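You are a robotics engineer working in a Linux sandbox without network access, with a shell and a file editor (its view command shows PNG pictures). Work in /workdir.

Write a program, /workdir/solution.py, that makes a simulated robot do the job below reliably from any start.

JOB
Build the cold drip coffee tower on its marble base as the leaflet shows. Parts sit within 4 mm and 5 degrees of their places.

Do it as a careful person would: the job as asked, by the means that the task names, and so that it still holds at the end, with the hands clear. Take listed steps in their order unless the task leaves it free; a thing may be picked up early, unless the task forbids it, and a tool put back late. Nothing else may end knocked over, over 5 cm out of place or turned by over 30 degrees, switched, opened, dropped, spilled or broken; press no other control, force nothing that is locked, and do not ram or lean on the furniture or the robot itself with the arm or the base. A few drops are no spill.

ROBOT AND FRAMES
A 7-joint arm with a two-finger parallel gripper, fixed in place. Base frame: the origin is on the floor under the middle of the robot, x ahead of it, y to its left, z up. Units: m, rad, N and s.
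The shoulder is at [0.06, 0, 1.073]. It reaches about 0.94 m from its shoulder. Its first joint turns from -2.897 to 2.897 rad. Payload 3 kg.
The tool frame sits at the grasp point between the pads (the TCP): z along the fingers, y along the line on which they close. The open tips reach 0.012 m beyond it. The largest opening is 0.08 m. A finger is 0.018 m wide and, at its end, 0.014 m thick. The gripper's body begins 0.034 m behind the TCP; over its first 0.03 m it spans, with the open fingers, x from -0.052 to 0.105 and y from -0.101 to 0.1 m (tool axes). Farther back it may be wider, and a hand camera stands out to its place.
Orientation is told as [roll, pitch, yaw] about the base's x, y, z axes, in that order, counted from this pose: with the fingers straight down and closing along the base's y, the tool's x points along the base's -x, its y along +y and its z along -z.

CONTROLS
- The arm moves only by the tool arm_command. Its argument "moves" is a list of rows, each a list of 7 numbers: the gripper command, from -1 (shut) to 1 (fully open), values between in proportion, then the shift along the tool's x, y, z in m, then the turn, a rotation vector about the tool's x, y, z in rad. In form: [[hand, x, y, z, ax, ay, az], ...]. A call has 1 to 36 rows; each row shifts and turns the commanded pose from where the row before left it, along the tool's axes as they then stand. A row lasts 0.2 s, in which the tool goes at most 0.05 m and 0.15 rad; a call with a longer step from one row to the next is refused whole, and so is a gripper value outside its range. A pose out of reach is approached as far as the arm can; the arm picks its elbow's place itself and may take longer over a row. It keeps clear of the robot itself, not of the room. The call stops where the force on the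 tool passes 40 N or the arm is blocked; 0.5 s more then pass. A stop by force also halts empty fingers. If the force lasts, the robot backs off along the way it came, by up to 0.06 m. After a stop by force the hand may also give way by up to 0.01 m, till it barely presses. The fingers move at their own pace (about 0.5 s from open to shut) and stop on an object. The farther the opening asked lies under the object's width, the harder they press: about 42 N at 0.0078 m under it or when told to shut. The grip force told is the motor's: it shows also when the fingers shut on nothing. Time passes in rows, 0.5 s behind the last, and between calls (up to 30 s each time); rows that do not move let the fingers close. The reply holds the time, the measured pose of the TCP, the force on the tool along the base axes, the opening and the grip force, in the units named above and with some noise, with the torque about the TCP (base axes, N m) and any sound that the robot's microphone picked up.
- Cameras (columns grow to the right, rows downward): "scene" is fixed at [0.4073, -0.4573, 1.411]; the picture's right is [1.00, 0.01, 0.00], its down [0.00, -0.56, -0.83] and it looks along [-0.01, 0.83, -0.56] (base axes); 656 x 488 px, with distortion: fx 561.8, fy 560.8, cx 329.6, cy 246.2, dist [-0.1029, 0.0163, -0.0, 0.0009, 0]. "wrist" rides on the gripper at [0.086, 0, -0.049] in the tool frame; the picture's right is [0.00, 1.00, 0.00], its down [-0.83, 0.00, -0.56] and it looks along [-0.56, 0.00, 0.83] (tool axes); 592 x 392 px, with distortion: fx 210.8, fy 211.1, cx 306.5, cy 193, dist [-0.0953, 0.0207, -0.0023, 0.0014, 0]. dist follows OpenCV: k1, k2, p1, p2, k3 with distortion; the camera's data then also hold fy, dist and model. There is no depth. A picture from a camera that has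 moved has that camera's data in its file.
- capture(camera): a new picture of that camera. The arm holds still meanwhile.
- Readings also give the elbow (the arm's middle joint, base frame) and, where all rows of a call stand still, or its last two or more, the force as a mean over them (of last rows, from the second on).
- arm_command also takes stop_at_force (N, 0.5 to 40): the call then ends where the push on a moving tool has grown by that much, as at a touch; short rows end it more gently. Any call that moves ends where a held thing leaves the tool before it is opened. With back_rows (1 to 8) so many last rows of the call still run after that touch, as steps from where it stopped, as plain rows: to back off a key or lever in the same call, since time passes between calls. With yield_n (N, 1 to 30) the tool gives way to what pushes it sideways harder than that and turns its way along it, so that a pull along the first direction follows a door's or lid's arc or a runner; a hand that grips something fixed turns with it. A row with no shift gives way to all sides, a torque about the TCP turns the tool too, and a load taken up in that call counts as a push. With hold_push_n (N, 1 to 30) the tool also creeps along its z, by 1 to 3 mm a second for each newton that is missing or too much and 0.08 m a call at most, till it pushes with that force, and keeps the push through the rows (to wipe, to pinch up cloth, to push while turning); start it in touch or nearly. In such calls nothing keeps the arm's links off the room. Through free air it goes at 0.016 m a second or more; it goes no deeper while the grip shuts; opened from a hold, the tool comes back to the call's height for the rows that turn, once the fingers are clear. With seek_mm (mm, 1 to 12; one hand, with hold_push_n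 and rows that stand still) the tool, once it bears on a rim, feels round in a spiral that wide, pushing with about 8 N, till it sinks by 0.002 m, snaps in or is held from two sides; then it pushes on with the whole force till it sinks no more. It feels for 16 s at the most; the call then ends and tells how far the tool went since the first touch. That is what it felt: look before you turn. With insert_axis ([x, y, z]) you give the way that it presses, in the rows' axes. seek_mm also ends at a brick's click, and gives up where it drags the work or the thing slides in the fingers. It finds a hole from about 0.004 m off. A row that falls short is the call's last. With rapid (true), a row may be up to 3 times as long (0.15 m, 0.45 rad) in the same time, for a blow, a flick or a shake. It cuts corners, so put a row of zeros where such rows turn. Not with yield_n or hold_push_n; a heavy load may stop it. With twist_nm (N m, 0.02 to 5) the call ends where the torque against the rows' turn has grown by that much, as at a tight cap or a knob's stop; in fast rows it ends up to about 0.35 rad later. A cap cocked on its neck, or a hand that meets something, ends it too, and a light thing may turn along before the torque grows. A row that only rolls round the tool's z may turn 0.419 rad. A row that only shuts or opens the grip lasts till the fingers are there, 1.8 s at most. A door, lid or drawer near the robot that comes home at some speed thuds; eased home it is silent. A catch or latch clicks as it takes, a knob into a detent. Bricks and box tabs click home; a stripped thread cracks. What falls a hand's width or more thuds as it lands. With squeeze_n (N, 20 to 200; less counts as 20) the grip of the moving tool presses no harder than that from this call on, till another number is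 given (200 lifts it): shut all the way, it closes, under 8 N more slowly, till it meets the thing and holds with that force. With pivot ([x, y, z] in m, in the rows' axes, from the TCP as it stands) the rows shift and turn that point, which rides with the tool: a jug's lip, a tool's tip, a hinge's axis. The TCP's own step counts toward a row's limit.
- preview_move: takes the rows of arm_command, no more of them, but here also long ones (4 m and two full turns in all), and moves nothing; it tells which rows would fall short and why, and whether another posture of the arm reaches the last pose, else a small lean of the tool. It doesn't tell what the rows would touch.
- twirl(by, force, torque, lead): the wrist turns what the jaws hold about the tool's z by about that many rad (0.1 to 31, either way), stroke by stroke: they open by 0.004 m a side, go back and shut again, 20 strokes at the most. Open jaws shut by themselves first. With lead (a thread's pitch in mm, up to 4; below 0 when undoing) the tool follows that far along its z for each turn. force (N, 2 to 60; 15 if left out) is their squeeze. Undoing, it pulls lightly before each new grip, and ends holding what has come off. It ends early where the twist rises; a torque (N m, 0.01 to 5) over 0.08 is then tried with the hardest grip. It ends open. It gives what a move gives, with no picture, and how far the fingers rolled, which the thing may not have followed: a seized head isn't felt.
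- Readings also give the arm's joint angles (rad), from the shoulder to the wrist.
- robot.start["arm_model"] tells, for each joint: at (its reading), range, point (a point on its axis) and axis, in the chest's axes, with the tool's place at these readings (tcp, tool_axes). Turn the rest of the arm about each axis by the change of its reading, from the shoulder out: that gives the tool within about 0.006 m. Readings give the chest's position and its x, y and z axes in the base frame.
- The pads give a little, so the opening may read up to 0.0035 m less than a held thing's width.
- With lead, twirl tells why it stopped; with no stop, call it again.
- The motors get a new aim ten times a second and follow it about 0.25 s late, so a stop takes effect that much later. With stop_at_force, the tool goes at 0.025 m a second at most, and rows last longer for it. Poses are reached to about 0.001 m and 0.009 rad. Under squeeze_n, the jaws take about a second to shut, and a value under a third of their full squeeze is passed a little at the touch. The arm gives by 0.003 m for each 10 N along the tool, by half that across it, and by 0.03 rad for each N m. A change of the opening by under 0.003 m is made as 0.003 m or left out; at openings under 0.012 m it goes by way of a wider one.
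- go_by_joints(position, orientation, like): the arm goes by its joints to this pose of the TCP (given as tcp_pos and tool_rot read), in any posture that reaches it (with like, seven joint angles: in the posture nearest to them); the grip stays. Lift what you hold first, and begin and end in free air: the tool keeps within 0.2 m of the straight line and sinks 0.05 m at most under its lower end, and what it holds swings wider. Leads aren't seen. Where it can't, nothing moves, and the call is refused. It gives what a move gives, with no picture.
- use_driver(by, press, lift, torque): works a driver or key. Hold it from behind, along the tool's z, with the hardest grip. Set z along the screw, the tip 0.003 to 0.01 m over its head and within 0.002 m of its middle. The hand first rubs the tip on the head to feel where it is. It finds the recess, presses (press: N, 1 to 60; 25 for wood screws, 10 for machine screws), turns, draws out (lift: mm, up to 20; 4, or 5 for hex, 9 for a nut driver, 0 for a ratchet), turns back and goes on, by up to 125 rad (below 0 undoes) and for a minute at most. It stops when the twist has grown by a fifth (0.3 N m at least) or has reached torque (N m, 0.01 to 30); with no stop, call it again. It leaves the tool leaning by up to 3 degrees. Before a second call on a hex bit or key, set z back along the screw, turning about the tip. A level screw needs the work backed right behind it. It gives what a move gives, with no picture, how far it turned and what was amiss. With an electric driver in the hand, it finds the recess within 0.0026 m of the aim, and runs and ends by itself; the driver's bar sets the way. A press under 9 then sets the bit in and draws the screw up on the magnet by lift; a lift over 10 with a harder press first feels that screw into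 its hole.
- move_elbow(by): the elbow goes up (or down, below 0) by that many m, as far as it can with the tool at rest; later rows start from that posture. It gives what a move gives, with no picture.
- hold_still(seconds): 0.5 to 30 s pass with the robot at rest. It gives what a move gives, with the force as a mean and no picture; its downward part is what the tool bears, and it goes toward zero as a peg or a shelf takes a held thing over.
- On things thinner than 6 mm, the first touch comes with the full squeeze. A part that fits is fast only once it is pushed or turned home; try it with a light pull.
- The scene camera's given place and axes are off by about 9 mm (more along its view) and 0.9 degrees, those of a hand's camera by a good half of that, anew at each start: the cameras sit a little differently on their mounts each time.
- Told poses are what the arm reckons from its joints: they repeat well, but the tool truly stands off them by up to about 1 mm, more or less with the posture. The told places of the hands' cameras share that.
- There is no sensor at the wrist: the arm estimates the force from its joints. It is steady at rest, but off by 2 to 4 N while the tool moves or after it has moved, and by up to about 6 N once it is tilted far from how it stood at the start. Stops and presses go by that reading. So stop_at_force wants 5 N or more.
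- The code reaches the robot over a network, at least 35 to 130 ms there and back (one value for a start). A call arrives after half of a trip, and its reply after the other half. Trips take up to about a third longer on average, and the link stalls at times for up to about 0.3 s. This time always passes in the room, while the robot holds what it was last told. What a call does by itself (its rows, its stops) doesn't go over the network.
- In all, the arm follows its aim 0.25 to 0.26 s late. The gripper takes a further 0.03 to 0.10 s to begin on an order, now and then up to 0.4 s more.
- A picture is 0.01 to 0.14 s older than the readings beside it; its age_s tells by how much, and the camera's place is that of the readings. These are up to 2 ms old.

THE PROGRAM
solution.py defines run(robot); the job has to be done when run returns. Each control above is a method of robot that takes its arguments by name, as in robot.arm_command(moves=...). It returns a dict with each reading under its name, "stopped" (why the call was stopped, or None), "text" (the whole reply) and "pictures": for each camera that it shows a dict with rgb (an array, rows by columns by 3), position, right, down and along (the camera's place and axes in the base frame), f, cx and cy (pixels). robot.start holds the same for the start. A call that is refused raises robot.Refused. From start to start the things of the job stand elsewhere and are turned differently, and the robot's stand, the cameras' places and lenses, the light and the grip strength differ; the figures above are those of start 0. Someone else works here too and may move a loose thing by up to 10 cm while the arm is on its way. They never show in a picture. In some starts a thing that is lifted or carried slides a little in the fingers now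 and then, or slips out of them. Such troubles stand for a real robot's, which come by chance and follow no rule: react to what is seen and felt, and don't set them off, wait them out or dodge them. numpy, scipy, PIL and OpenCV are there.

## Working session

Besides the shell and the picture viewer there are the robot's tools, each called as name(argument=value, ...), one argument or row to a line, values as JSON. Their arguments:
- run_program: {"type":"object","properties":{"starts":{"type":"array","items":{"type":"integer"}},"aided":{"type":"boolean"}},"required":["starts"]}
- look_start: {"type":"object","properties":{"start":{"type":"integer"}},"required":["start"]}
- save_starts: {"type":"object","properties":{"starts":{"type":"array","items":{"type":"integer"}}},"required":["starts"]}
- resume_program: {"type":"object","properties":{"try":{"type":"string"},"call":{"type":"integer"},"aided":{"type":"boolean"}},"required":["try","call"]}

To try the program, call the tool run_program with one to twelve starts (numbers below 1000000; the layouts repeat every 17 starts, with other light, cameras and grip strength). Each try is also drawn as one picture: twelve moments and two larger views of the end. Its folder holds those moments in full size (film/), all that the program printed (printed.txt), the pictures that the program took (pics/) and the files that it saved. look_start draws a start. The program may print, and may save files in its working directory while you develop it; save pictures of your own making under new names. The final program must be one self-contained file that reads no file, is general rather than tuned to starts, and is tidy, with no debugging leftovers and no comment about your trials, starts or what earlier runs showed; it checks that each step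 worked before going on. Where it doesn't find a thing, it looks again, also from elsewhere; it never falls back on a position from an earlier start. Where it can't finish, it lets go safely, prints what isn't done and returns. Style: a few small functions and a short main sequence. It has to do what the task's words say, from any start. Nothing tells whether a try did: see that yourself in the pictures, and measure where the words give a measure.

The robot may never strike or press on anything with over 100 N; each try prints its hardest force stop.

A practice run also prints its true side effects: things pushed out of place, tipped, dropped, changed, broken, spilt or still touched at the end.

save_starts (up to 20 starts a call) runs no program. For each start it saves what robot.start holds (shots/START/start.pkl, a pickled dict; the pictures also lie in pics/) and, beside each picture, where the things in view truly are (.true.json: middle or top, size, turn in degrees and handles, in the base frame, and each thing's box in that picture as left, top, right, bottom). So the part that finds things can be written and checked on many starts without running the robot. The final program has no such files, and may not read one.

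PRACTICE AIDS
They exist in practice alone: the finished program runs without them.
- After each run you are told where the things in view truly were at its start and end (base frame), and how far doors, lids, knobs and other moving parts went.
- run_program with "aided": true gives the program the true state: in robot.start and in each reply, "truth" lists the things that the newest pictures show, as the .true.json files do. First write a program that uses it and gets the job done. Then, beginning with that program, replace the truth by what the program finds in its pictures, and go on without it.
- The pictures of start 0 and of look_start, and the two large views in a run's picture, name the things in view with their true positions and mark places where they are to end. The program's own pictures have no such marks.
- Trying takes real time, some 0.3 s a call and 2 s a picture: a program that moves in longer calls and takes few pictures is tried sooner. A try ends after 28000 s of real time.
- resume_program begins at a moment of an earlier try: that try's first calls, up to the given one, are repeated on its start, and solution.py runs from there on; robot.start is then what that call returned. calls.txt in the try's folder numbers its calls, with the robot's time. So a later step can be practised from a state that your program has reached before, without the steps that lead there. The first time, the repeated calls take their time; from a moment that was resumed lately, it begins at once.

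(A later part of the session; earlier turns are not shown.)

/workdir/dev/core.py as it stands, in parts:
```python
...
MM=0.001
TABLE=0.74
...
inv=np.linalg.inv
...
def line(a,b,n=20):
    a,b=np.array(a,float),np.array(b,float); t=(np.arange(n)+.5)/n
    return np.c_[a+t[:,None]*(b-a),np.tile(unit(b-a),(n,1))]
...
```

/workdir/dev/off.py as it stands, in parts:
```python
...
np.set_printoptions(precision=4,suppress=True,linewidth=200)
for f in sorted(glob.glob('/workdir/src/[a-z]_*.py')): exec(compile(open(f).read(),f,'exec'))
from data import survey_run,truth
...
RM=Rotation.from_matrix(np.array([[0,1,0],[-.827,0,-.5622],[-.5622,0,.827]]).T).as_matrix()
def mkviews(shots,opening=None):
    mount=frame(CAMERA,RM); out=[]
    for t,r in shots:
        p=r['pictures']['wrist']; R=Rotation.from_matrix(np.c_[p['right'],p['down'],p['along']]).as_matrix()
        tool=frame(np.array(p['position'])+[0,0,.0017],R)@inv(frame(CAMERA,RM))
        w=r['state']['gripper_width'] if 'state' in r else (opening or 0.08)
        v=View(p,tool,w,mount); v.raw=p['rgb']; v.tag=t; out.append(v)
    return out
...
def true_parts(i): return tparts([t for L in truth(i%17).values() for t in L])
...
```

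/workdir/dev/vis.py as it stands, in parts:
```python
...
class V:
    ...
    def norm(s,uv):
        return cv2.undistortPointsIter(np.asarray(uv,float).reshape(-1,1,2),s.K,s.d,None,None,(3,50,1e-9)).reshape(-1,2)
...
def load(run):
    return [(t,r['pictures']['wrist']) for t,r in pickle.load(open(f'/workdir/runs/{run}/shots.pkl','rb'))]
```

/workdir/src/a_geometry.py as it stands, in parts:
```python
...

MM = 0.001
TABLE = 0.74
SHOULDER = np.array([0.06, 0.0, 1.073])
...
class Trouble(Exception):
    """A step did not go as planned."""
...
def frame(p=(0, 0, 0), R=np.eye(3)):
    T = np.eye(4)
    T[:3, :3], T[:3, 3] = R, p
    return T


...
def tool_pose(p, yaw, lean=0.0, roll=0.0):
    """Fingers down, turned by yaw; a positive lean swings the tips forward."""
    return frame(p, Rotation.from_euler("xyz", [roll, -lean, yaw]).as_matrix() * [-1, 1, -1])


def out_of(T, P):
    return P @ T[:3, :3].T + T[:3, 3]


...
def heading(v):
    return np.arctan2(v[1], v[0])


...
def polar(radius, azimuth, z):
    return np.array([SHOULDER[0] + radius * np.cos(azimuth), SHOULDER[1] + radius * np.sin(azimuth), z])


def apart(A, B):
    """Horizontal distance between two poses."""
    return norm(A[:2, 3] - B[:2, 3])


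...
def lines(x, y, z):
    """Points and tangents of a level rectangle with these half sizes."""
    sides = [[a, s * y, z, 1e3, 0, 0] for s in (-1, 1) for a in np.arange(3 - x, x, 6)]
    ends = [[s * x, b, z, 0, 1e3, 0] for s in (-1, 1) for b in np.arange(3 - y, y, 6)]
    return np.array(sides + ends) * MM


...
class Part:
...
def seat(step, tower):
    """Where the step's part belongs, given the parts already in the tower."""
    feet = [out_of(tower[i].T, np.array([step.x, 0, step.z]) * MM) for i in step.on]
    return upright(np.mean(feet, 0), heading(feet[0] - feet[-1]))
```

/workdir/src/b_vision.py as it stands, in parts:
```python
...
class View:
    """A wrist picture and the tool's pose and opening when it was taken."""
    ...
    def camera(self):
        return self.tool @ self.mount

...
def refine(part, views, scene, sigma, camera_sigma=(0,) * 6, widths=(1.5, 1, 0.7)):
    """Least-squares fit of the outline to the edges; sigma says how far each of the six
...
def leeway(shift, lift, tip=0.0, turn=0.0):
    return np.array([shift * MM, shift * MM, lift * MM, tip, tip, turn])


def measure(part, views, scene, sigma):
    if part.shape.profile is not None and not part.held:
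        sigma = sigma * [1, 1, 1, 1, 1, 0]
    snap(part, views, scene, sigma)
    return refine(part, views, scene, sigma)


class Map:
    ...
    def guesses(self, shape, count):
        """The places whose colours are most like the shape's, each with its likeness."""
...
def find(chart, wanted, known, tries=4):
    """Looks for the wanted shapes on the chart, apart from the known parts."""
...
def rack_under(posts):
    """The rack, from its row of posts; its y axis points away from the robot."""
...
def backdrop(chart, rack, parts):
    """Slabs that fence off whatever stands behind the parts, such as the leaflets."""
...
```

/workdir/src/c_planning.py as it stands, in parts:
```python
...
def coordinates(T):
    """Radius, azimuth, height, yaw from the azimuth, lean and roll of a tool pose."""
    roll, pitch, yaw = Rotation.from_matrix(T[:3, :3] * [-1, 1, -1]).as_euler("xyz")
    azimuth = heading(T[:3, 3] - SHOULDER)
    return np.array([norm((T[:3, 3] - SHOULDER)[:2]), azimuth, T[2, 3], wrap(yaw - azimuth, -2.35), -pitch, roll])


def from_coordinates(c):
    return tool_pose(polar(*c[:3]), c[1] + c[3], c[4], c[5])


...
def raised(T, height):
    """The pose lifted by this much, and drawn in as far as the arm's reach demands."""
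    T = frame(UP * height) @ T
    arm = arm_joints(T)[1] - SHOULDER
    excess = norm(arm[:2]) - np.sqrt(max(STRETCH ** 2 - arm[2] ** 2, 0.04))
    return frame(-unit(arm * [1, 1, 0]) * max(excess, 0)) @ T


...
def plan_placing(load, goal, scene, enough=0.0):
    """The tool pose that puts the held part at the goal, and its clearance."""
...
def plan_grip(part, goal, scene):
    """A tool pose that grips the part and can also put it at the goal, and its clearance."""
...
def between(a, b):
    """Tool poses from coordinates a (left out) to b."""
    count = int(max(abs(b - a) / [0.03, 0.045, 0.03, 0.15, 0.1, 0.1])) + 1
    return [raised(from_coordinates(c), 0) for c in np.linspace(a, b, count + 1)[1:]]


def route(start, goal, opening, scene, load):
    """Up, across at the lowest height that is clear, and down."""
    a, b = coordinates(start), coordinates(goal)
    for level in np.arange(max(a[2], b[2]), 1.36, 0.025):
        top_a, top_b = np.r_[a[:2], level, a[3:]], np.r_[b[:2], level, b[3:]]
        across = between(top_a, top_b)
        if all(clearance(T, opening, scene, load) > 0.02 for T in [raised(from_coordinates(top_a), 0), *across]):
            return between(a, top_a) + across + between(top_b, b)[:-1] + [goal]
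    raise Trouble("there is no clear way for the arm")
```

```bash
cd /workdir; cat dev/collect2.py; cat dev/lib.py; cat dev/data.py; cat dev/t3.py; ls runs; ls runs/012_start17
```

```text
import sys,os
sys.path.insert(0,'/workdir/dev')
from lib import *
def run(robot):
    a=Arm(robot)
    def snap(tag):
        a.last=robot.arm_command(moves=[[a.g,0,0,0,0,0,0]]*2)
        r=a.snap(tag); r['state']={k:v for k,v in a.last.items() if k!='truth'}
    s=robot.start['pictures']['scene']
    aim=s['position']+s['along']*(0.76-s['position'][2])/s['along'][2]
    az0=np.arctan2(aim[1],aim[0]-0.06)
    a.go([*a.p[:2],1.1])
    az=np.arctan2(a.p[1],a.p[0]-0.06)
    def pol(r,az,z): return np.array([0.06+r*np.cos(az),r*np.sin(az),z])
    sg=(1 if az<az0 else -1)
    for t in np.linspace(az,az0-0.75*sg,4)[1:-1]: a.go(pol(0.5,t,1.1),down(t,-0.2))
    a.g=-1
    for o in (-.75,-.25,.25,.75):
        a.go(pol(0.49,az0+o*sg,1.06),down(az0+o*sg,-0.3)); snap('survey')
    for o in (.7,.35,0,-.35,-.7):
        a.go(pol(0.66,az0+o*sg,1.06),down(az0+o*sg,-0.15)); snap('survey')
    b=[t for tag,r in a.shots for t in r['truth'] if 'base' in t['name']][-1]
    B=np.array(b['centre']); az=np.arctan2(B[1],B[0]-0.06)
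    a.go([*B[:2],1.06],down(az))
    for k,(dy,lean,ahead,z,g) in enumerate(((0,0,0,1.0,1),(0,0,0,0.92,1),(1.3,0,0,0.92,-1),(0,-0.35,0.04,0.93,0),(-1.3,0,0,0.92,-1),(0,0.25,-0.05,0.93,1))):
        a.g=g; y=az+dy
        a.go([B[0]+ahead*np.cos(y),B[1]+ahead*np.sin(y),z],down(y,lean)); snap('cal')
    a.g=-1; a.go([*B[:2],0.93],down(az))
    if abs(np.sin(np.radians(b['yaw'])-az))>0.7 or 1:
        y=np.radians(b['yaw'])+np.pi/2; y=az+(y-az+np.pi/2)%np.pi-np.pi/2
        a.go([*B[:2],0.93],down(y)); a.go([*B[:2],0.81],step=0.02); a.go([*B[:2],0.789],step=0.004)
        out=[]
        for z in np.arange(0.788,0.776,-0.001):
            a.go([*B[:2],z]); a.last=robot.arm_command(moves=[[a.g,0,0,0,0,0,0]]*2); out.append((round(z,4),a.p[2],a.last['contact_force'][2]))
            if a.last['contact_force'][2]-out[0][2]>10: break
        print([(float(x),float(y),z) for x,y,z in out[-7:]]); snap('touch')
        a.go([*B[:2],0.95])
    a.save()
import numpy as np, pickle, time
from scipy.spatial.transform import Rotation as Rot
np.set_printoptions(precision=4,suppress=True,linewidth=200)
R0=np.diag([-1.,1,-1])
def rpy2R(r): return Rot.from_euler('xyz',r).as_matrix()@R0
def R2rpy(R): return Rot.from_matrix(R@R0).as_euler('xyz')
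def down(yaw,lean=0.): return rpy2R([0,-lean,yaw])
class Arm:
    def __init__(s,robot):
        s.r=robot; s.last=robot.start; s.g=1.0; s.shots=[]; s.cp,s.cR=s.p,s.R
    @property
    def p(s): return np.array(s.last['tcp_pos'])
    @property
    def R(s): return rpy2R(s.last['tool_rot'])
    def rows(s,p,R,step=0.045,turn=0.14):
        p0,Ra=s.cp,s.cR
        rv=Rot.from_matrix(Ra.T@R).as_rotvec()
        n=int(max(np.linalg.norm(p-p0)/step,np.linalg.norm(rv)/turn))+1
        out=[]
        for i in range(n):
            Ri=Ra@Rot.from_rotvec(rv*i/n).as_matrix()
            out.append([s.g,*(Ri.T@(p-p0)/n),*(rv/n)])
        return [[float(x) for x in r] for r in out]
    def go(s,p,R=None,step=0.045,**k):
        R=s.cR if R is None else R
        rows=s.rows(np.array(p,float),R,step)
        while rows:
            s.last=s.r.arm_command(moves=rows[:36],**k); rows=rows[36:]
            if s.last['stopped']: print('STOP',s.last['stopped']); break
        s.cp,s.cR=(s.p,s.R) if s.last['stopped'] or np.linalg.norm(s.p-p)>0.003 or Rot.from_matrix(R.T@s.R).magnitude()>0.02 else (np.array(p,float),R)
        if np.linalg.norm(s.p-p)>0.003: print(s.last['text'],'go',np.array(p),'err',(s.p-p)*1000,Rot.from_matrix(R.T@s.R).as_rotvec(),'t',s.last['clock'],'F',s.last['contact_force'],list(s.last['pictures']))
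        return s.last
    def snap(s,tag,cam='wrist'):
        r=s.r.capture(camera=cam)
        s.shots.append((tag,r))
        return r
    def save(s): pickle.dump(s.shots,open('shots.pkl','wb'))
from vis import *
import glob,json
def survey_run(i):
    d=[g for g in sorted(glob.glob(f'/workdir/runs/0[01]?_start{i}')) if int(g.split('/')[-1][:3]) in (8,9,10)][-1]
    return pickle.load(open(d+'/shots.pkl','rb'))
def truth(i):
    T={}
    for c in ('scene','wrist'):
        for t in json.load(open(f'/workdir/shots/{i}/pics/000_{c}.true.json'))['things']: T[(t['name'],tuple(t['centre']))]=t
    out={}
    for t in T.values(): out.setdefault(t['name'].split()[-1],[]).append(t)
    return out
if __name__=='__main__':
    for i in range(17):
        S=survey_run(i); o={}
        for tag,r in S:
            for t in r['truth']:
                if 'leaflet' in t['name'] or 'block' in t['name']: o[t['name']]=t
        p=truth(i)['post']; c=np.mean([x['centre'] for x in p],0); y=np.radians(p[0]['yaw'])+np.pi/2
        M=np.array([[np.cos(y),np.sin(y),0],[-np.sin(y),np.cos(y),0],[0,0,1]])
        print(i,[(n,M@(np.array(t['centre'])-c),t['size'],t['yaw']-p[0]['yaw'],t['foot_top_z']) for n,t in o.items()])
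    ims=[r['pictures']['wrist']['rgb'][...,::-1] for i in (4,13,8) for tag,r in survey_run(i)[1:4]]
    cv2.imwrite('../tmp/a.png',np.vstack([np.hstack(ims[i:i+3]) for i in (0,3,6)]))
from off import *
import off
ids=list(map(int,sys.argv[1].split(',')))
ims=[];W={}
for i in ids:
    S=survey_run(i) if i<17 else pickle.load(open(f'../runs/012_start{i}/shots.pkl','rb'))
    V=mkviews(S); sv=[v for v in V if v.tag=='survey']; TP=true_parts(i)
    az=np.mean([heading(v.tool[:3,3]-SHOULDER) for v in sv])
    tp=np.array([[polar(r,az+a,TABLE) for a in np.arange(-.6,.6,.02)] for r in np.arange(.42,.7,.01)])
    M=Map(sv,polar(.6,az,0),.66,tp)
    rack=rack_under([p for p in TP if p.shape is POST]); walls=backdrop(M,rack,TP); W[i]=[w.T for w in walls]
    im=(np.dstack([M.layer('pale',0),M.layer('wood',0),M.layer('dark',0)])*255).astype(np.uint8)
    for p in walls+[rack]:
        for q in out_of(p.T,p.shape.edges[:,:3]): cv2.circle(im,tuple(np.rint((q[:2]-M.cells[0,0,:2])/M.STEP).astype(int)[::-1].tolist()),0,(255,255,255),-1)
    ims.append(im[::-1,::-1])
pickle.dump(W,open('walls.pkl','wb'))
cv2.imwrite('../tmp/a.png',sheet(ims,5,400))
002_start7
003_start2
004_start2
005_start2
006_start2
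007_start2
008_start0
008_start1
008_start2
009_start10
009_start11
009_start12
009_start13
009_start14
009_start3
009_start4
009_start5
009_start6
009_start7
009_start8
009_start9
010_start15
010_start16
011_start0
012_start17
012_start21
012_start22
012_start25
calls.txt
film
film.png
pics
printed.txt
shots.pkl
solution.py
```

View /workdir/start0/pics/000_scene.png

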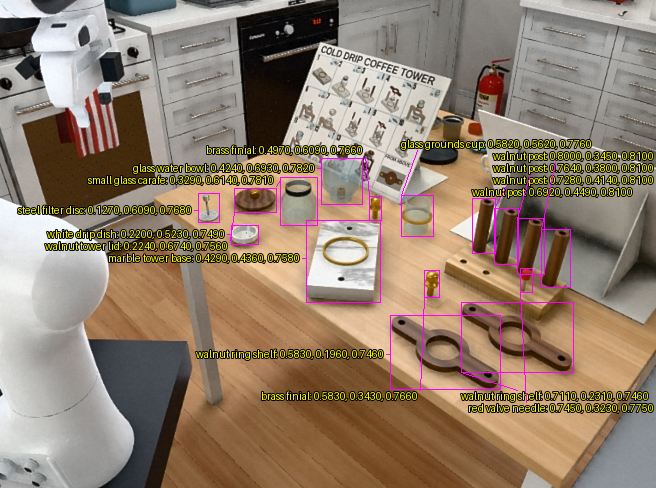

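```bash
cd /workdir/dev; cat > p1.py <<'E'
from off import *
W=pickle.load(open('walls.pkl','rb'))
W={k%17:v for k,v in W.items()}
ids=list(map(int,sys.argv[1].split(','))) if len(sys.argv)>1 else range(17)
for i in ids:
    TP=true_parts(i); t0=time.time()
    loose=[p for p in TP if p.shape in KIT and p.shape is not BASE]
    base=[p for p in TP if p.shape is BASE][0]
    rack=rack_under([p for p in TP if p.shape is POST])
    fixed=[rack]+[Part(BACKDROP,T) for T in W[i]]
    tower=[base]; out=[]
    for step in STEPS:
        goal=seat(step,tower); res=[]
        for p in [p for p in loose if p.shape is step.shape]:
            T,room=plan_grip(p,goal,fixed+tower+loose); res.append((room,p,T))
        room,p,T=max(res,key=lambda r:r[0])
        c=coordinates(T) if T is not None else np.zeros(6)
        out.append(f"{step.shape.name[:3]} {room*1000:.0f}" + (f"({np.degrees(c[3]):.0f},{c[4]:.2f})" if room<0.0139 else ''))
        loose.remove(p); p.T=goal; tower.append(p)
    print(i,f"{time.time()-t0:.0f}s",'; '.join(out),flush=True)
E
timeout 570 python3 p1.py
```

```text
0 6s car 28; pos 11(-39,0.60); pos 11(-36,0.60); she 34; cup 22; fil 26; dis 35; pos 5(-22,0.45); pos 19; she 19; fin 16; fin -1000(0,0.00); bow 22; nee 19; lid 30
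1 10s car 17; pos 6(-35,0.60); pos 6(-31,0.45); she 34; cup 22; fil 26; dis 15; pos 6(-27,0.60); pos 16; she 27; fin 15; fin 12(44,0.60); bow 14; nee 19; lid 30
2 10s car 28; pos 7(-35,0.30); pos 6(-30,0.45); she 34; cup 22; fil 26; dis 35; pos 5(59,0.60); pos 16; she 18; fin 25; fin 16; bow 19; nee 19; lid 30
3 9s car 28; pos 7(-34,0.30); pos 7(-30,0.30); she 26; cup 22; fil 26; dis 35; pos 7(59,0.45); pos 16; she 15; fin 26; fin 14(22,-0.00); bow 22; nee 19; lid 30
4 12s car 14; pos 7(62,0.30); pos 6(-31,0.45); she 34; cup 22; fil 25; dis 30; pos 5(-26,0.60); pos 16; she 21; fin 11(-4,-0.30); fin 10(72,-0.00); bow 16; nee 19; lid 30
5 11s car 28; pos 11(-50,0.60); pos 11(-45,0.60); she 34; cup 22; fil 23; dis 14; pos 7(53,0.30); pos 16; she 20; fin 26; fin -1000(0,0.00); bow 22; nee 19; lid 29
6 9s car 28; pos 11(-44,0.60); pos 6(58,0.45); she 34; cup 22; fil 20; dis 30; pos 6(54,0.45); pos 19; she 20; fin 26; fin 26; bow 3(9,0.30); nee 19; lid 24
7 11s car 21; pos 6(50,0.30); pos 6(45,0.60); she 34; cup 22; fil 26; dis 17; pos 5(-44,0.60); pos 18; she 16; fin 16; fin -1000(0,0.00); bow 21; nee 19; lid 30
8 8s car 28; pos 10(-45,0.60); pos 7(57,0.30); she 34; cup 22; fil 23; dis 19; pos 7(-31,0.30); pos 17; she 34; fin 23; fin 14(60,-0.00); bow 22; nee 19; lid 30
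9 9s car 18; pos 7(56,0.30); pos 7(-37,0.45); she 29; cup 20; fil 26; dis 35; pos 6(52,0.30); pos 16; she 15; fin 26; fin 13(31,0.15); bow 17; nee 19; lid 30
10 12s car 28; pos 8(-25,0.30); pos 6(-21,0.45); she 34; cup 15; fil 26; dis 15; pos 3(-7,0.30); pos 14; she 15; fin 10(53,0.60); fin -1000(0,0.00); bow 22; nee 19; lid 30
11 10s car 20; pos 6(-40,0.45); pos 6(-35,0.45); she 34; cup 22; fil 26; dis 35; pos 5(54,0.60); pos 16; she 20; fin 19; fin 15; bow 22; nee 19; lid 30
12 8s car 28; pos 11(-36,0.60); pos 6(65,0.45); she 34; cup 22; fil 26; dis 24; pos 4(-12,0.15); pos 15; she 29; fin 20; fin 18; bow 17; nee 19; lid 30
13 5s car 28; pos 13(-42,0.45); pos 12(-38,0.45); she 34; cup 22; fil 26; dis 35; pos 12(69,0.45); pos 21; she 20; fin 18; fin 14; bow 22; nee 19; lid 30
14 9s car 28; pos 7(54,0.30); pos 6(50,0.60); she 34; cup 22; fil 26; dis 35; pos 5(-39,0.45); pos 16; she 34; fin 17; fin 20; bow 14; nee 19; lid 30
15 10s car 22; pos 12(-44,0.60); pos 6(58,0.45); she 34; cup 20; fil 17; dis 35; pos 6(-30,0.60); pos 16; she 20; fin 26; fin 14; bow 22; nee 19; lid 29
16 10s car 28; pos 7(-35,0.30); pos 6(-30,0.45); she 34; cup 22; fil 22; dis 19; pos 3(-16,0.30); pos 14(-1,0.45); she 19; fin 26; fin 18; bow 16; nee 19; lid 30
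```

```bash
cd /workdir/dev; cat > q1.py <<'E'
from off import *
S=pickle.load(open('../runs/012_start17/shots.pkl','rb'))
t,r=S[10]; print(r['state']); print(r['truth'][0]); print({k:v for k,v in r['pictures']['wrist'].items() if k!='rgb'})
for t,r in S:
    p=r['pictures']['wrist']; s=r['state']
    T=frame(s['tcp_pos'],Rotation.from_euler('xyz',s['tool_rot']).as_matrix()*[-1,1,-1])
    C=frame(p['position'],np.c_[p['right'],p['down'],p['along']])
    M=inv(T)@C; print(t,M[:3,3]*1000,Rotation.from_matrix(RM.T@M[:3,:3]).as_rotvec()*1000, coordinates(T)[3:5])
E
python3 q1.py; cat ../runs/012_start17/calls.txt | head -20
```

```text
{'stopped': None, 'text': "clock: 34.9\ntcp_pos: [0.4293, 0.4345, 0.921]\ntool_rot: [-0.005, 0.0, 0.866]\ncontact_force: [1.1, -0.7, 0.2]\nmean force: [1.1, -0.76, 0.22]\nft_torque: [0.03, 0.12, 0.06]\ngripper_width: 0.0799\ngrip_force: 0.1\njoint angles: [1.107, 0.274, -0.243, 2.136, 0.089, 0.742, -0.059]\nelbow: [0.151, 0.136, 1.3562]\njoints allow a turn about the tool's z of: [2.618, -3.665]\nchest position: [0.0001, 0.0, 1.0731]\nchest axes: [[1.0, 0.0, 0.0], [0.0, 1.0, 0.0], [0.0, 0.0, 1.0]]", 'clock': 34.9, 'tcp_pos': [0.4293, 0.4345, 0.921], 'tool_rot': [-0.005, 0.0, 0.866], 'contact_force': [1.1, -0.7, 0.2], 'mean force': [1.1, -0.76, 0.22], 'ft_torque': [0.03, 0.12, 0.06], 'gripper_width': 0.0799, 'grip_force': 0.1, 'joint angles': [1.107, 0.274, -0.243, 2.136, 0.089, 0.742, -0.059], 'elbow': [0.151, 0.136, 1.3562], "joints allow a turn about the tool's z of": [2.618, -3.665], 'chest position': [0.0001, 0.0, 1.0731], 'chest axes': [[1.0, 0.0, 0.0], [0.0, 1.0, 0.0], [0.0, 0.0, 1.0]], 'pictures': {}}
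{'name': 'marble tower base', 'centre': [0.429, 0.436, 0.758], 'size': [0.22, 0.12, 0.036], 'yaw': 84.0, 'tilt': 0, 'foot_top_z': [0.74, 0.776]}
{'position': array([0.3737, 0.3694, 0.9685]), 'right': array([-0.7615,  0.6481, -0.0068]), 'down': array([0.5328, 0.632 , 0.5627]), 'along': array([ 0.369 ,  0.4249, -0.8267]), 'f': 210.8, 'cx': 306.5, 'cy': 193.0, 'fy': 211.1, 'dist': array([-0.0953,  0.0207, -0.0023,  0.0014,  0.    ]), 'model': 'radial', 'age_s': 0.049}
survey [ 85.6332  -0.2488 -47.5526] [ 0.9528 -0.4769 -0.1972] [-0.0012 -0.298 ]
survey [ 85.1788  -0.3864 -47.4109] [-0.4763 -1.6142 -0.5603] [ 0.0002 -0.302 ]
survey [ 85.0967  -0.2511 -47.3317] [-1.2613 -0.6701 -0.7233] [ 0.0007 -0.302 ]
survey [ 85.2718   0.0339 -47.6278] [-0.7851 -0.825  -1.6887] [-0.0003 -0.3   ]
survey [ 85.3641   0.0188 -47.3069] [-1.3361 -0.395  -0.0901] [ 0.0033 -0.147 ]
survey [ 85.5191  -0.1557 -47.1825] [-1.7018 -0.9948 -0.5003] [-0.0039 -0.147 ]
survey [ 85.4941  -0.0655 -47.1991] [-1.0523 -1.4776 -1.8286] [-0.0061 -0.152 ]
survey [ 85.6654  -0.1941 -47.1954] [ 0.0612 -1.132  -0.8849] [-0.0016 -0.153 ]
survey [ 85.8007  -0.1789 -47.0962] [ 1.1228 -1.3943 -1.4437] [-0.008 -0.154]
cal [ 85.9583   0.039  -47.2008] [-0.4463 -1.4292 -0.4103] [-0.0001 -0.    ]
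cal [ 85.6116  -0.0615 -47.5003] [-0.6199 -1.6691 -0.7655] [-0.0003 -0.    ]
cal [ 85.9658  -0.2804 -47.2277] [ 1.5439 -1.2332 -0.4413] [ 1.3   -0.002]
cal [ 85.1285  -0.4786 -47.44  ] [-0.756  -1.1736 -1.4593] [-0.0046 -0.346 ]
cal [ 85.873    0.3259 -47.3023] [-1.4615  0.1863  0.0697] [-1.3011  0.007 ]
cal [ 85.8569  -0.2315 -47.4148] [-0.5142 -0.7629 -2.0785] [0.0004 0.25  ]
touch [ 85.6845   0.4261 -47.3   ] [-0.5824 -1.0261 -1.5084] [-0.9791 -0.    ]
1 0.7 s arm_command
2 3.7 s arm_command
3 4.4 s arm_command
4 5.3 s arm_command
5 6.3 s arm_command
6 6.3 s capture
7 8.2 s arm_command
8 9.2 s arm_command
9 9.2 s capture
10 10.9 s arm_command
11 11.9 s arm_command
12 11.9 s capture
13 13.9 s arm_command
14 14.8 s arm_command
15 14.9 s capture
16 16.2 s arm_command
17 17.2 s arm_command
18 17.2 s capture
19 18.9 s arm_command
20 19.9 s arm_command
```

```bash
cd /workdir/dev; cat > q2.py <<'E'
from off import *
for i in (17,21,22,25):
  S=pickle.load(open(f'../runs/012_start{i}/shots.pkl','rb'))
  for mode in (0,1):
    V=mkviews(S); TP=true_parts(i)
    if mode:
        for v,(t,r) in zip(V,S):
            s=r['state']; v.tool=frame(s['tcp_pos'],Rotation.from_euler('xyz',s['tool_rot']).as_matrix()*[-1,1,-1])
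    sv=[v for v in V if v.tag=='survey']; cv=[v for v in V if v.tag=='cal']
    az=np.mean([heading(v.tool[:3,3]-SHOULDER) for v in sv])
    tp=np.array([[polar(r,az+a,TABLE) for a in np.arange(-.6,.6,.02)] for r in np.arange(.42,.7,.01)])
    M=Map(sv,polar(.6,az,0),.66,tp)
    base=M.guesses(BASE,1)[0][1]
    s=refine(base,sv+cv,[],leeway(10,5,0,.1),[.005]*3+[.012]*3,(8,8,5,3,2,1,.7,.7))
    tb=[p for p in TP if p.shape is BASE][0]
    m=V[0].mount
    per=[]
    for v in cv:
        b=replace(base); refine(b,[v],[],leeway(2,2,0,.02)); per.append((b.T[:3,3]-base.T[:3,3])*1000)
    print(i,mode,round(s,3),(base.T[:3,3]-tb.T[:3,3])*1000,m[:3,3]*1000,Rotation.from_matrix(RM.T@m[:3,:3]).as_rotvec()*1000,np.std(per,0))
E
python3 q2.py
```

```text
17 0 0.676 [ 0.5798 -0.444  -0.1866] [ 80.4346   1.184  -41.2717] [-2.0518  2.8875 -3.9227] [0.0959 0.1394 0.1541]
17 1 0.665 [-0.144  -0.4814 -0.6211] [ 80.4966   1.3149 -40.806 ] [-2.4975  2.0827 -4.0804] [0.1121 0.2149 0.0988]
21 0 0.67 [ 0.3469 -0.0959 -0.4823] [ 91.3657   5.7906 -52.7682] [ -0.4031  -5.1989 -14.7492] [0.1229 0.0636 0.1353]
21 1 0.653 [ 0.018  -0.2238 -0.4797] [ 91.4582   5.8293 -52.7443] [ -0.4891  -4.6967 -15.8212] [0.1863 0.0768 0.1027]
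22 0 0.614 [-0.6609  0.0682 -0.2171] [ 90.8246   0.7657 -56.211 ] [ 2.7492 10.6198  2.8751] [0.2116 0.106  0.3287]
22 1 0.594 [-0.6029  0.2971 -0.4793] [ 90.4724   1.1173 -56.4338] [3.7314 9.9867 2.2833] [0.2899 0.1842 0.4014]
25 0 0.531 [ 0.4917  0.6625 -0.1761] [ 85.2614   1.9593 -46.5775] [-3.3472 -8.1406 -0.7563] [0.149  0.1003 0.1671]
25 1 0.519 [ 0.1693  0.483  -0.3565] [ 85.7518   2.0053 -46.7617] [-5.3621 -8.4894 -0.8616] [0.1238 0.1699 0.135 ]
```

```bash
cd /workdir; ls runs/012_start17/pics | head -12; df -h . | tail -1; du -sh runs; python3 - <<'E'
import pickle,cv2,numpy as np,glob
S=pickle.load(open('runs/012_start17/shots.pkl','rb'))
f=sorted(glob.glob('runs/012_start17/pics/*wrist*.png'))+sorted(glob.glob('runs/012_start17/pics/*wrist*.jpg'))
print(len(f),len(S))
a=cv2.imread(f[1])[...,::-1]; print(abs(a.astype(int)-S[0][1]['pictures']['wrist']['rgb']).max())
E
cat dev/core.py | grep -n "def sheet" -A12
```

```text
000_scene.json
000_scene.png
000_wrist.json
000_wrist.png
007_wrist.json
007_wrist.png
010_wrist.json
010_wrist.png
014_wrist.json
014_wrist.png
017_wrist.json
017_wrist.png
/dev/vda        252G  2.0G   80G   3% /
591M	runs
17 16
0
63:def sheet(ims,cols,size=440):
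64-    out=[]
65-    for im in ims:
66-        f=size/max(im.shape[:2]); im=cv2.resize(im,None,fx=f,fy=f,interpolation=cv2.INTER_AREA if f<1 else cv2.INTER_CUBIC)[:size,:size]
67-        b=np.zeros((size,size,3),np.uint8); b[:im.shape[0],:im.shape[1]]=im; out.append(b)
68-    while len(out)%cols: out.append(out[0]*0)
69-    return np.vstack([np.hstack(out[i:i+cols]) for i in range(0,len(out),cols)])
```

```bash
cd /workdir; cat > src/d_arm.py <<'E'


# ---------------------------------------------------------------- moving

SQUEEZE, TOUCH = 30, 8      # N


class Arm:
    """Moves the tool to poses in the base frame and takes wrist pictures."""

    def __init__(self, robot):
        self.robot, self.hand = robot, 1.0
        self.read(robot.start)
        self.aim = self.pose        # the commanded pose
        self.trim = np.zeros(3)     # what has to be added to it to make up for friction
        picture = robot.start["pictures"]["wrist"]
        axes = Rotation.from_matrix(np.c_[picture["right"], picture["down"], picture["along"]])
        self.mount = inv(self.pose) @ frame(picture["position"], axes.as_matrix())

    def read(self, reply):
        roll, pitch, yaw = reply["tool_rot"]
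        self.pose = tool_pose(reply["tcp_pos"], yaw, -pitch, roll)
        self.opening = reply["gripper_width"]
        self.force = np.array(reply["contact_force"])  #D

    def move(self, poses, rest=0, **options):
        """Follows the poses, then rests for some rows. Returns whether nothing stopped it."""
        rows = []
        for pose in poses:
            step, self.aim = inv(self.aim) @ pose, pose
            turn = Rotation.from_matrix(step[:3, :3]).as_rotvec()
            count = int(max(norm(step[:3, 3]) / 0.049, norm(turn) / 0.148)) + 1
            shifts = Rotation.from_rotvec(-np.outer(range(count), turn) / count).apply(step[:3, 3])
            rows += [[*shift / count, *turn / count] for shift in shifts]
        rows = [[self.hand, *map(float, row)] for row in rows + [[0] * 6] * rest]
        for first in range(0, len(rows), 36):
            reply = self.robot.arm_command(moves=rows[first:first + 36], squeeze_n=SQUEEZE, **options)
            self.read(reply)
            if reply["stopped"]:
                D.log("stopped", reply["stopped"], self.force)  #D
                self.aim = self.pose
                return False
        return True

    def go(self, poses):
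        """Moves through free air and makes sure of arriving."""
        for _ in range(4):
            free = self.move(poses, rest=2)
            miss = inv(poses[-1]) @ self.pose
            shift, turn = norm(miss[:3, 3]), Rotation.from_matrix(miss[:3, :3]).magnitude()
            if free and shift < 2 * MM and turn < 0.02:
                return
            D.log("miss", shift * 1000, turn, coordinates(poses[-1]), coordinates(self.pose))  #D
            self.aim, poses = self.pose, poses[-1:]
            if not free or shift > 0.02:
                break
        raise Trouble("the arm did not get where it was sent")

    def lower(self, poses, tip=None):
        """Steps down through the poses until something is in the way, steering so that tip,
        a point in the tool frame, keeps its line. Returns whether it got through."""
        for pose in poses:
            if tip is not None:
                self.trim += 0.7 * (out_of(self.aim, tip) - out_of(self.pose, tip) - self.trim) * [1, 1, 0]
            free = self.move([frame(self.trim) @ pose], stop_at_force=TOUCH)
            D.step(self, pose, tip)  #D
            if not free or self.pose[2, 3] - pose[2, 3] > 1.8 * MM:
                return False
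        return True

    def grip(self, opening):
        self.hand = float(np.clip(opening / 0.04 - 1, -1, 1))
        self.move([], rest=3)

    def look(self):
        picture = self.robot.capture(camera="wrist")["pictures"]["wrist"]
        return View(picture, self.pose, self.opening, self.mount)
E
cat > src/e_job.py <<'E'


# ---------------------------------------------------------------- the job

def column(T, top, bottom, step):
    """Poses straight above T, from height top (left out) down to bottom."""
    count = max(int(np.ceil((top - bottom) / step)), 1)
    return [frame(UP * height) @ T for height in np.linspace(top, bottom, count + 1)[1:]]


class Job:
    def __init__(self, robot):
        self.arm = Arm(robot)
        self.tower, self.loose, self.fixed, self.load = [], [], [], None
        scene = robot.start["pictures"]["scene"]
        watched = scene["position"] + scene["along"] * (TABLE + 0.02 - scene["position"][2]) / scene["along"][2]
        self.azimuth = heading(watched - SHOULDER)      # of the middle of the work top
        self.table = np.array([[polar(r, self.azimuth + a, TABLE) for a in np.arange(-0.6, 0.6, 0.02)]
                               for r in np.arange(0.42, 0.7, 0.01)])

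    @property
    def scene(self):
        return self.tower + self.loose + self.fixed

    @property
    def solids(self):
        """What may hide something from the camera."""
        return self.tower + self.loose + [self.load] * bool(self.load)

    def travel(self, goal):
        self.arm.go(route(self.arm.pose, goal, round(self.arm.opening, 3), self.scene, self.load))

    def view_from(self, pose):
        self.travel(pose)
        return self.arm.look()

    def survey(self):
        """Pictures of the whole work top."""
        side = 1 if wrap(coordinates(self.arm.pose)[1] - self.azimuth) < 0 else -1
        stops = [(0.49, a, -0.3) for a in (-0.75, -0.25, 0.25, 0.75)]
        stops += [(0.66, a, -0.15) for a in (0.7, 0.35, 0, -0.35, -0.7)]
        self.arm.grip(0)
        return [self.view_from(from_coordinates([r, self.azimuth + side * a, 1.06, 0, lean, 0]))
                for r, a, lean in stops]

    def chart(self, views):
        return Map(views, polar(0.6, self.azimuth, 0), 0.66, self.table)

    def calibrate(self, views):
        """Finds the base, and from more views of it how the camera sits on the hand."""
        base = self.chart(views).guesses(BASE, 1)[0][1]
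        radius, azimuth = coordinates(base.T)[:2]
        more = [self.view_from(from_coordinates([radius + out, azimuth, z, turn, lean, 0]))
                for out, z, turn, lean in [(0, 1.0, 0, 0), (0, 0.92, 1.3, 0), (0.04, 0.93, 0, -0.35),
                                           (0, 0.92, 0, 0), (0, 0.92, -1.3, 0), (-0.05, 0.93, 0, 0.25)]]
        support = refine(base, views + more, [], leeway(10, 5, 0, 0.1), [0.005] * 3 + [0.012] * 3,
                         (8, 8, 5, 3, 2, 1, 0.7, 0.7))
        D.log("calibrated", support, D.err(base), self.arm.mount[:3, 3] * 1000)  #D
        self.tower = [base]

    def take_stock(self):
        views = self.survey()
        self.calibrate(views)
        chart = self.chart(views)
        self.loose = find(chart, KIT[1:], self.tower)
        D.log("found", [(p.shape.name, D.err(p)) for p in self.loose])  #D
        rack = rack_under([p for p in self.loose if p.shape is POST])
        self.fixed = [rack] + backdrop(chart, rack, self.scene)

    def pick(self, part, grip):
        arm, rule, views = self.arm, GRIPS[part.shape], []
        hold = inv(part.T) @ grip
        above = part.shape.height - rule.tips * MM
        arm.hand = rule.opening / 40 - 1
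        for height in (0.09, 0.02):
            views.append(self.view_from(raised(part.T @ hold, above + height)))
            support = measure(part, views, self.solids, leeway(2, 1, turn=0.02))
            D.log(" seen", support, D.err(part))  #D
            if not support > 0.24:
                raise Trouble(f"the {part.shape.name} is not where it was")
        if not arm.lower(column(part.T @ hold, above + 0.02, 0, 9 * MM), np.zeros(3)):
            raise Trouble(f"something is in the way to the {part.shape.name}")
        arm.grip(0)
        D.log(" width", arm.opening, arm.force)  #D
        self.loose.remove(part)
        self.load = Part(part.shape, inv(arm.pose) @ part.T, held=True)
        arm.move([frame(UP * 0.035) @ arm.aim], stop_at_force=15)

    def place(self, step):
        arm, load, rule, views = self.arm, self.load, GRIPS[step.shape], []
        depth = step.depth * MM
        pose, room = plan_placing(load, seat(step, self.tower), self.scene)
        spin = inv(seat(step, self.tower)) @ pose @ load.T
        D.log(" placing", room * 1000, coordinates(pose)[3:])  #D
        for height in (0.045, 0.009):
            views.append(self.view_from(raised(seat(step, self.tower) @ spin @ inv(load.T), depth + height)))
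            before = load.T  #D
            support = measure(load, views, self.solids, leeway(1, 1, 0.02, 0.02))
            D.log(" held", support, D.err(load, arm.pose), D.change(before, load.T))  #D
            for i in step.on + [step.below] * bool(step.below):
                support = measure(self.tower[i], views, self.solids, leeway(1, 1, 0, 0.01))
                D.log(" under", self.tower[i].shape.name, support, D.err(self.tower[i]))  #D
        goal = seat(step, self.tower) @ spin
        foot = load.T[:3, 3]
        arm.lower(column(goal @ inv(load.T), depth + 0.009, depth, 2.3 * MM), foot)
        if step.below:
            arm.lower(column(goal @ inv(load.T), depth, depth - 6 * MM, 2.5 * MM))
            goal[:2, 3] = self.tower[step.below].T[:2, 3]
            depth -= 6 * MM
        arm.lower(column(goal @ inv(load.T), depth, 11 * MM if step.shape is FILTER else -6 * MM, 2.5 * MM))
        above = (arm.pose @ load.T)[2, 3] - goal[2, 3]
        D.log(" down", above * 1000, D.err(load, arm.pose), arm.force)  #D
        if step.shape is not FILTER and above > 4 * MM:
            arm.look()  #D
            raise Trouble(f"the {step.shape.name} does not go in")
        arm.move([frame(UP * (arm.pose[2, 3] - arm.aim[2, 3])) @ arm.aim])
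        arm.grip(rule.release * MM)
        part, self.load = Part(step.shape, goal), None
        self.tower.append(part)
        arm.move([frame(UP * (step.shape.height - rule.tips * MM + 0.015)) @ arm.aim], stop_at_force=15)
        views = [self.view_from(raised(arm.pose, 0.02))]
        support = measure(part, views, self.solids, leeway(1, 1, 0, 0.01))
        D.log(" placed", support, D.err(part), D.change(seat(step, self.tower), part.T))  #D

    def build(self, step):
        plans = [(*plan_grip(p, seat(step, self.tower), self.scene), p) for p in self.loose if p.shape is step.shape]
        grip, room, part = max(plans, key=lambda plan: plan[1])
        D.log("STEP", len(self.tower), step.shape.name, room * 1000, grip is not None and coordinates(grip)[3:5])  #D
        if grip is None:
            raise Trouble(f"the {step.shape.name} cannot be reached")
        self.pick(part, grip)
        self.place(step)


def run(robot):
    robot = D.wrap(robot)  #D
    job = Job(robot)
    try:
        job.take_stock()
        for step in STEPS:
            job.build(step)
    except Trouble as trouble:
        print(f"Not done: {trouble}")
    finally:  #D
        D.save()  #D
E
cat > dev/dbg.py <<'E'
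import numpy as np,pickle,time
NAME={'filter':'disc'}
def fmt(x):
    if isinstance(x,(float,np.floating)): return f'{x:.3g}' if abs(x)<100 else f'{x:.0f}'
    if isinstance(x,np.ndarray): return '['+' '.join(f'{v:.2f}' if abs(v)<10 else f'{v:.1f}' for v in x.ravel())+']'
    if isinstance(x,(list,tuple)): return '('+' '.join(map(fmt,x))+')'
    return str(x)
class Proxy:
    def __init__(s,r,d): s._r=r; s._d=d; s.start=r.start; s.Refused=r.Refused; d.calls.append(('start',{},r.start)); d.truth=r.start.get('truth',[])
    def __getattr__(s,n):
        f=getattr(s._r,n)
        def g(**k):
            r=f(**k); s._d.calls.append((n,k,r))
            if n=='capture': s._d.truth=r.get('truth',[])
            if r.get('heard'): s._d.log('HEARD',r['heard'])
            return r
        return g
class Dbg:
    def __init__(s): s.calls=[]; s.truth=[]; s.lines=[]; s.notes=[]; s.echo=False; s.store=True; s.hook=None
    def wrap(s,r): s.calls=[]; s.lines=[]; return Proxy(r,s)
    def log(s,*a):
        l=f'{len(s.calls)-1} '+' '.join(map(fmt,a)); s.lines.append(l)
        if s.echo: print(l,flush=True)
    def err(s,p,tool=None):
        T=p.pose(tool); n=NAME.get(p.shape.name,p.shape.name); h=.036 if n=='base' else p.shape.height
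        c=T[:3,3]+T[:3,2]*h/2
        L=[t for t in s.truth if t['name'].split()[-1]==n]
        if not L: return '-'
        t=min(L,key=lambda t:np.linalg.norm(c-t['centre']))
        e=(c-t['centre'])*1000; o='<'+' '.join(f'{v:.1f}' for v in e)
        if n in('base','shelf'): o+=f" y{(np.degrees(np.arctan2(T[1,0],T[0,0]))-t['yaw']+90)%180-90:.1f}"
        if t['tilt']: o+=f" T{t['tilt']}"
        return o+'>'
    def change(s,A,B):
        d=np.linalg.inv(A)@B
        return 'd'+fmt((B[:3,3]-A[:3,3])*1000)+f' tilt {np.degrees(np.arccos(min(1,d[2,2]))):.1f}'
    def step(s,arm,pose,tip):
        t=np.r_[np.zeros(3) if tip is None else tip,1]
        s.log('    .',(arm.pose@t-pose@t)[:3]*1000,arm.trim[:2]*1000,arm.force,f'z={pose[2,3]:.4f}')
    def save(s):
        if s.store:
            open('log.txt','w').write('\n'.join(s.lines)+'\n'); pickle.dump(s.calls,open('calls.pkl','wb'))
D=Dbg()
E
cat > dev/build.py <<'E'
import glob,sys,re
src=''.join(open(f).read() for f in sorted(glob.glob('/workdir/src/[a-z]_*.py')))
if sys.argv[1:]==['final']:
    src=''.join(l for l in src.splitlines(True) if not l.rstrip().endswith('#D'))
else:
    src=src.replace('\nMM = 0.001',"\nimport sys; sys.path.insert(0,'/workdir/dev')\nfrom dbg import D\nMM = 0.001",1)
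open('/workdir/solution.py','w').write(src)
compile(src,'solution.py','exec'); print(len(src.splitlines()),'lines')
E
python3 - <<'E'
import re
p='/workdir/src/c_planning.py'; s=open(p).read()
s=s.replace("""    count = int(max(abs(b - a) / [0.03, 0.045, 0.03, 0.15, 0.1, 0.1])) + 1
""","""    out, around, up, turn, lean, roll = b - a
    count = int(max(norm([out, around * max(a[0], b[0]), up]) / 0.045, norm([around + turn, lean, roll]) / 0.14)) + 1
""")
s=s.replace("""    for level in np.arange(max(a[2], b[2]), 1.36, 0.025):
""","""    lowest = max(a[2], b[2]) if apart(start, goal) < 0.03 else max(a[2], b[2], 0.92 + (load.T[2, 3] if load else 0))
    for level in np.arange(lowest, 1.36, 0.025):
""")
open(p,'w').write(s)
E
sed -i 's/^import numpy as np$/import numpy as np\nfrom dbg import D/' dev/off.py
python3 dev/build.py
```

```text
896 lines
```

run_program(
  starts=[13],
  aided=true,
)

```text
start 13: the program ran to its end; ended at 282 s after 243 calls; force stops 1, the hardest at 67 N; side effects: dt cup is still touched; picture: runs/013_start13/film.png
truly, at the start (base frame, m): marble tower base middle [0.494, 0.506, 0.758], turned 44.0 degrees; walnut post middle [0.68, 0.461, 0.81], turned -45.0 degrees; walnut post middle [0.716, 0.426, 0.81], turned -45.0 degrees; walnut post middle [0.751, 0.39, 0.81], turned -45.0 degrees; walnut post middle [0.786, 0.355, 0.81], turned -45.0 degrees; walnut ring shelf middle [0.643, 0.288, 0.746], turned -47.0 degrees; brass finial middle [0.372, 0.413, 0.766], turned -4.0 degrees; walnut ring shelf middle [0.536, 0.241, 0.746], turned 136.0 degrees; brass finial middle [0.829, 0.312, 0.766], turned 78.0 degrees; small glass carafe middle [0.421, 0.636, 0.781], turned -116.0 degrees; glass grounds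 cup middle [0.254, 0.553, 0.776], turned -47.0 degrees; steel filter disc middle [0.28, 0.452, 0.768], turned -156.0 degrees; white drip dish middle [0.137, 0.602, 0.749], turned -48.0 degrees; glass water bowl middle [0.234, 0.809, 0.782], turned 135.0 degrees; red valve needle middle [0.73, 0.334, 0.775], turned -45.0 degrees; walnut tower lid middle [0.101, 0.76, 0.756], turned 35.0 degrees
truly, at the end (base frame, m): marble tower base middle [0.494, 0.506, 0.758], turned 44.0 degrees; walnut post middle [0.554, 0.565, 0.812], turned -2.0 degrees; walnut post middle [0.433, 0.446, 0.812], turned -1.0 degrees; walnut post middle [0.751, 0.39, 0.81], turned -45.0 degrees; walnut post middle [0.786, 0.355, 0.81], turned -45.0 degrees; walnut ring shelf middle [0.643, 0.288, 0.746], turned -47.0 degrees; brass finial middle [0.372, 0.413, 0.766], turned -4.0 degrees; walnut ring shelf middle [0.492, 0.508, 0.886], turned -136.0 degrees; brass finial middle [0.829, 0.312, 0.766], turned 78.0 degrees; small glass carafe middle [0.494, 0.505, 0.811], turned -132.0 degrees; glass grounds cup middle [0.136, 0.604, 0.794], turned -31.0 degrees; steel filter disc middle [0.135, 0.604, 0.791], turned -138.0 degrees; white drip dish middle [0.136, 0.602, 0.749], turned -48.0 degrees; glass water bowl middle [0.234, 0.809, 0.782], turned 135.0 degrees; red valve needle middle [0.73, 0.334, 0.775], turned -45.0 degrees; walnut tower lid middle [0.101, 0.76, 0.756], turned 35.0 degrees
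Not done: the arm did not get where it was sent
```

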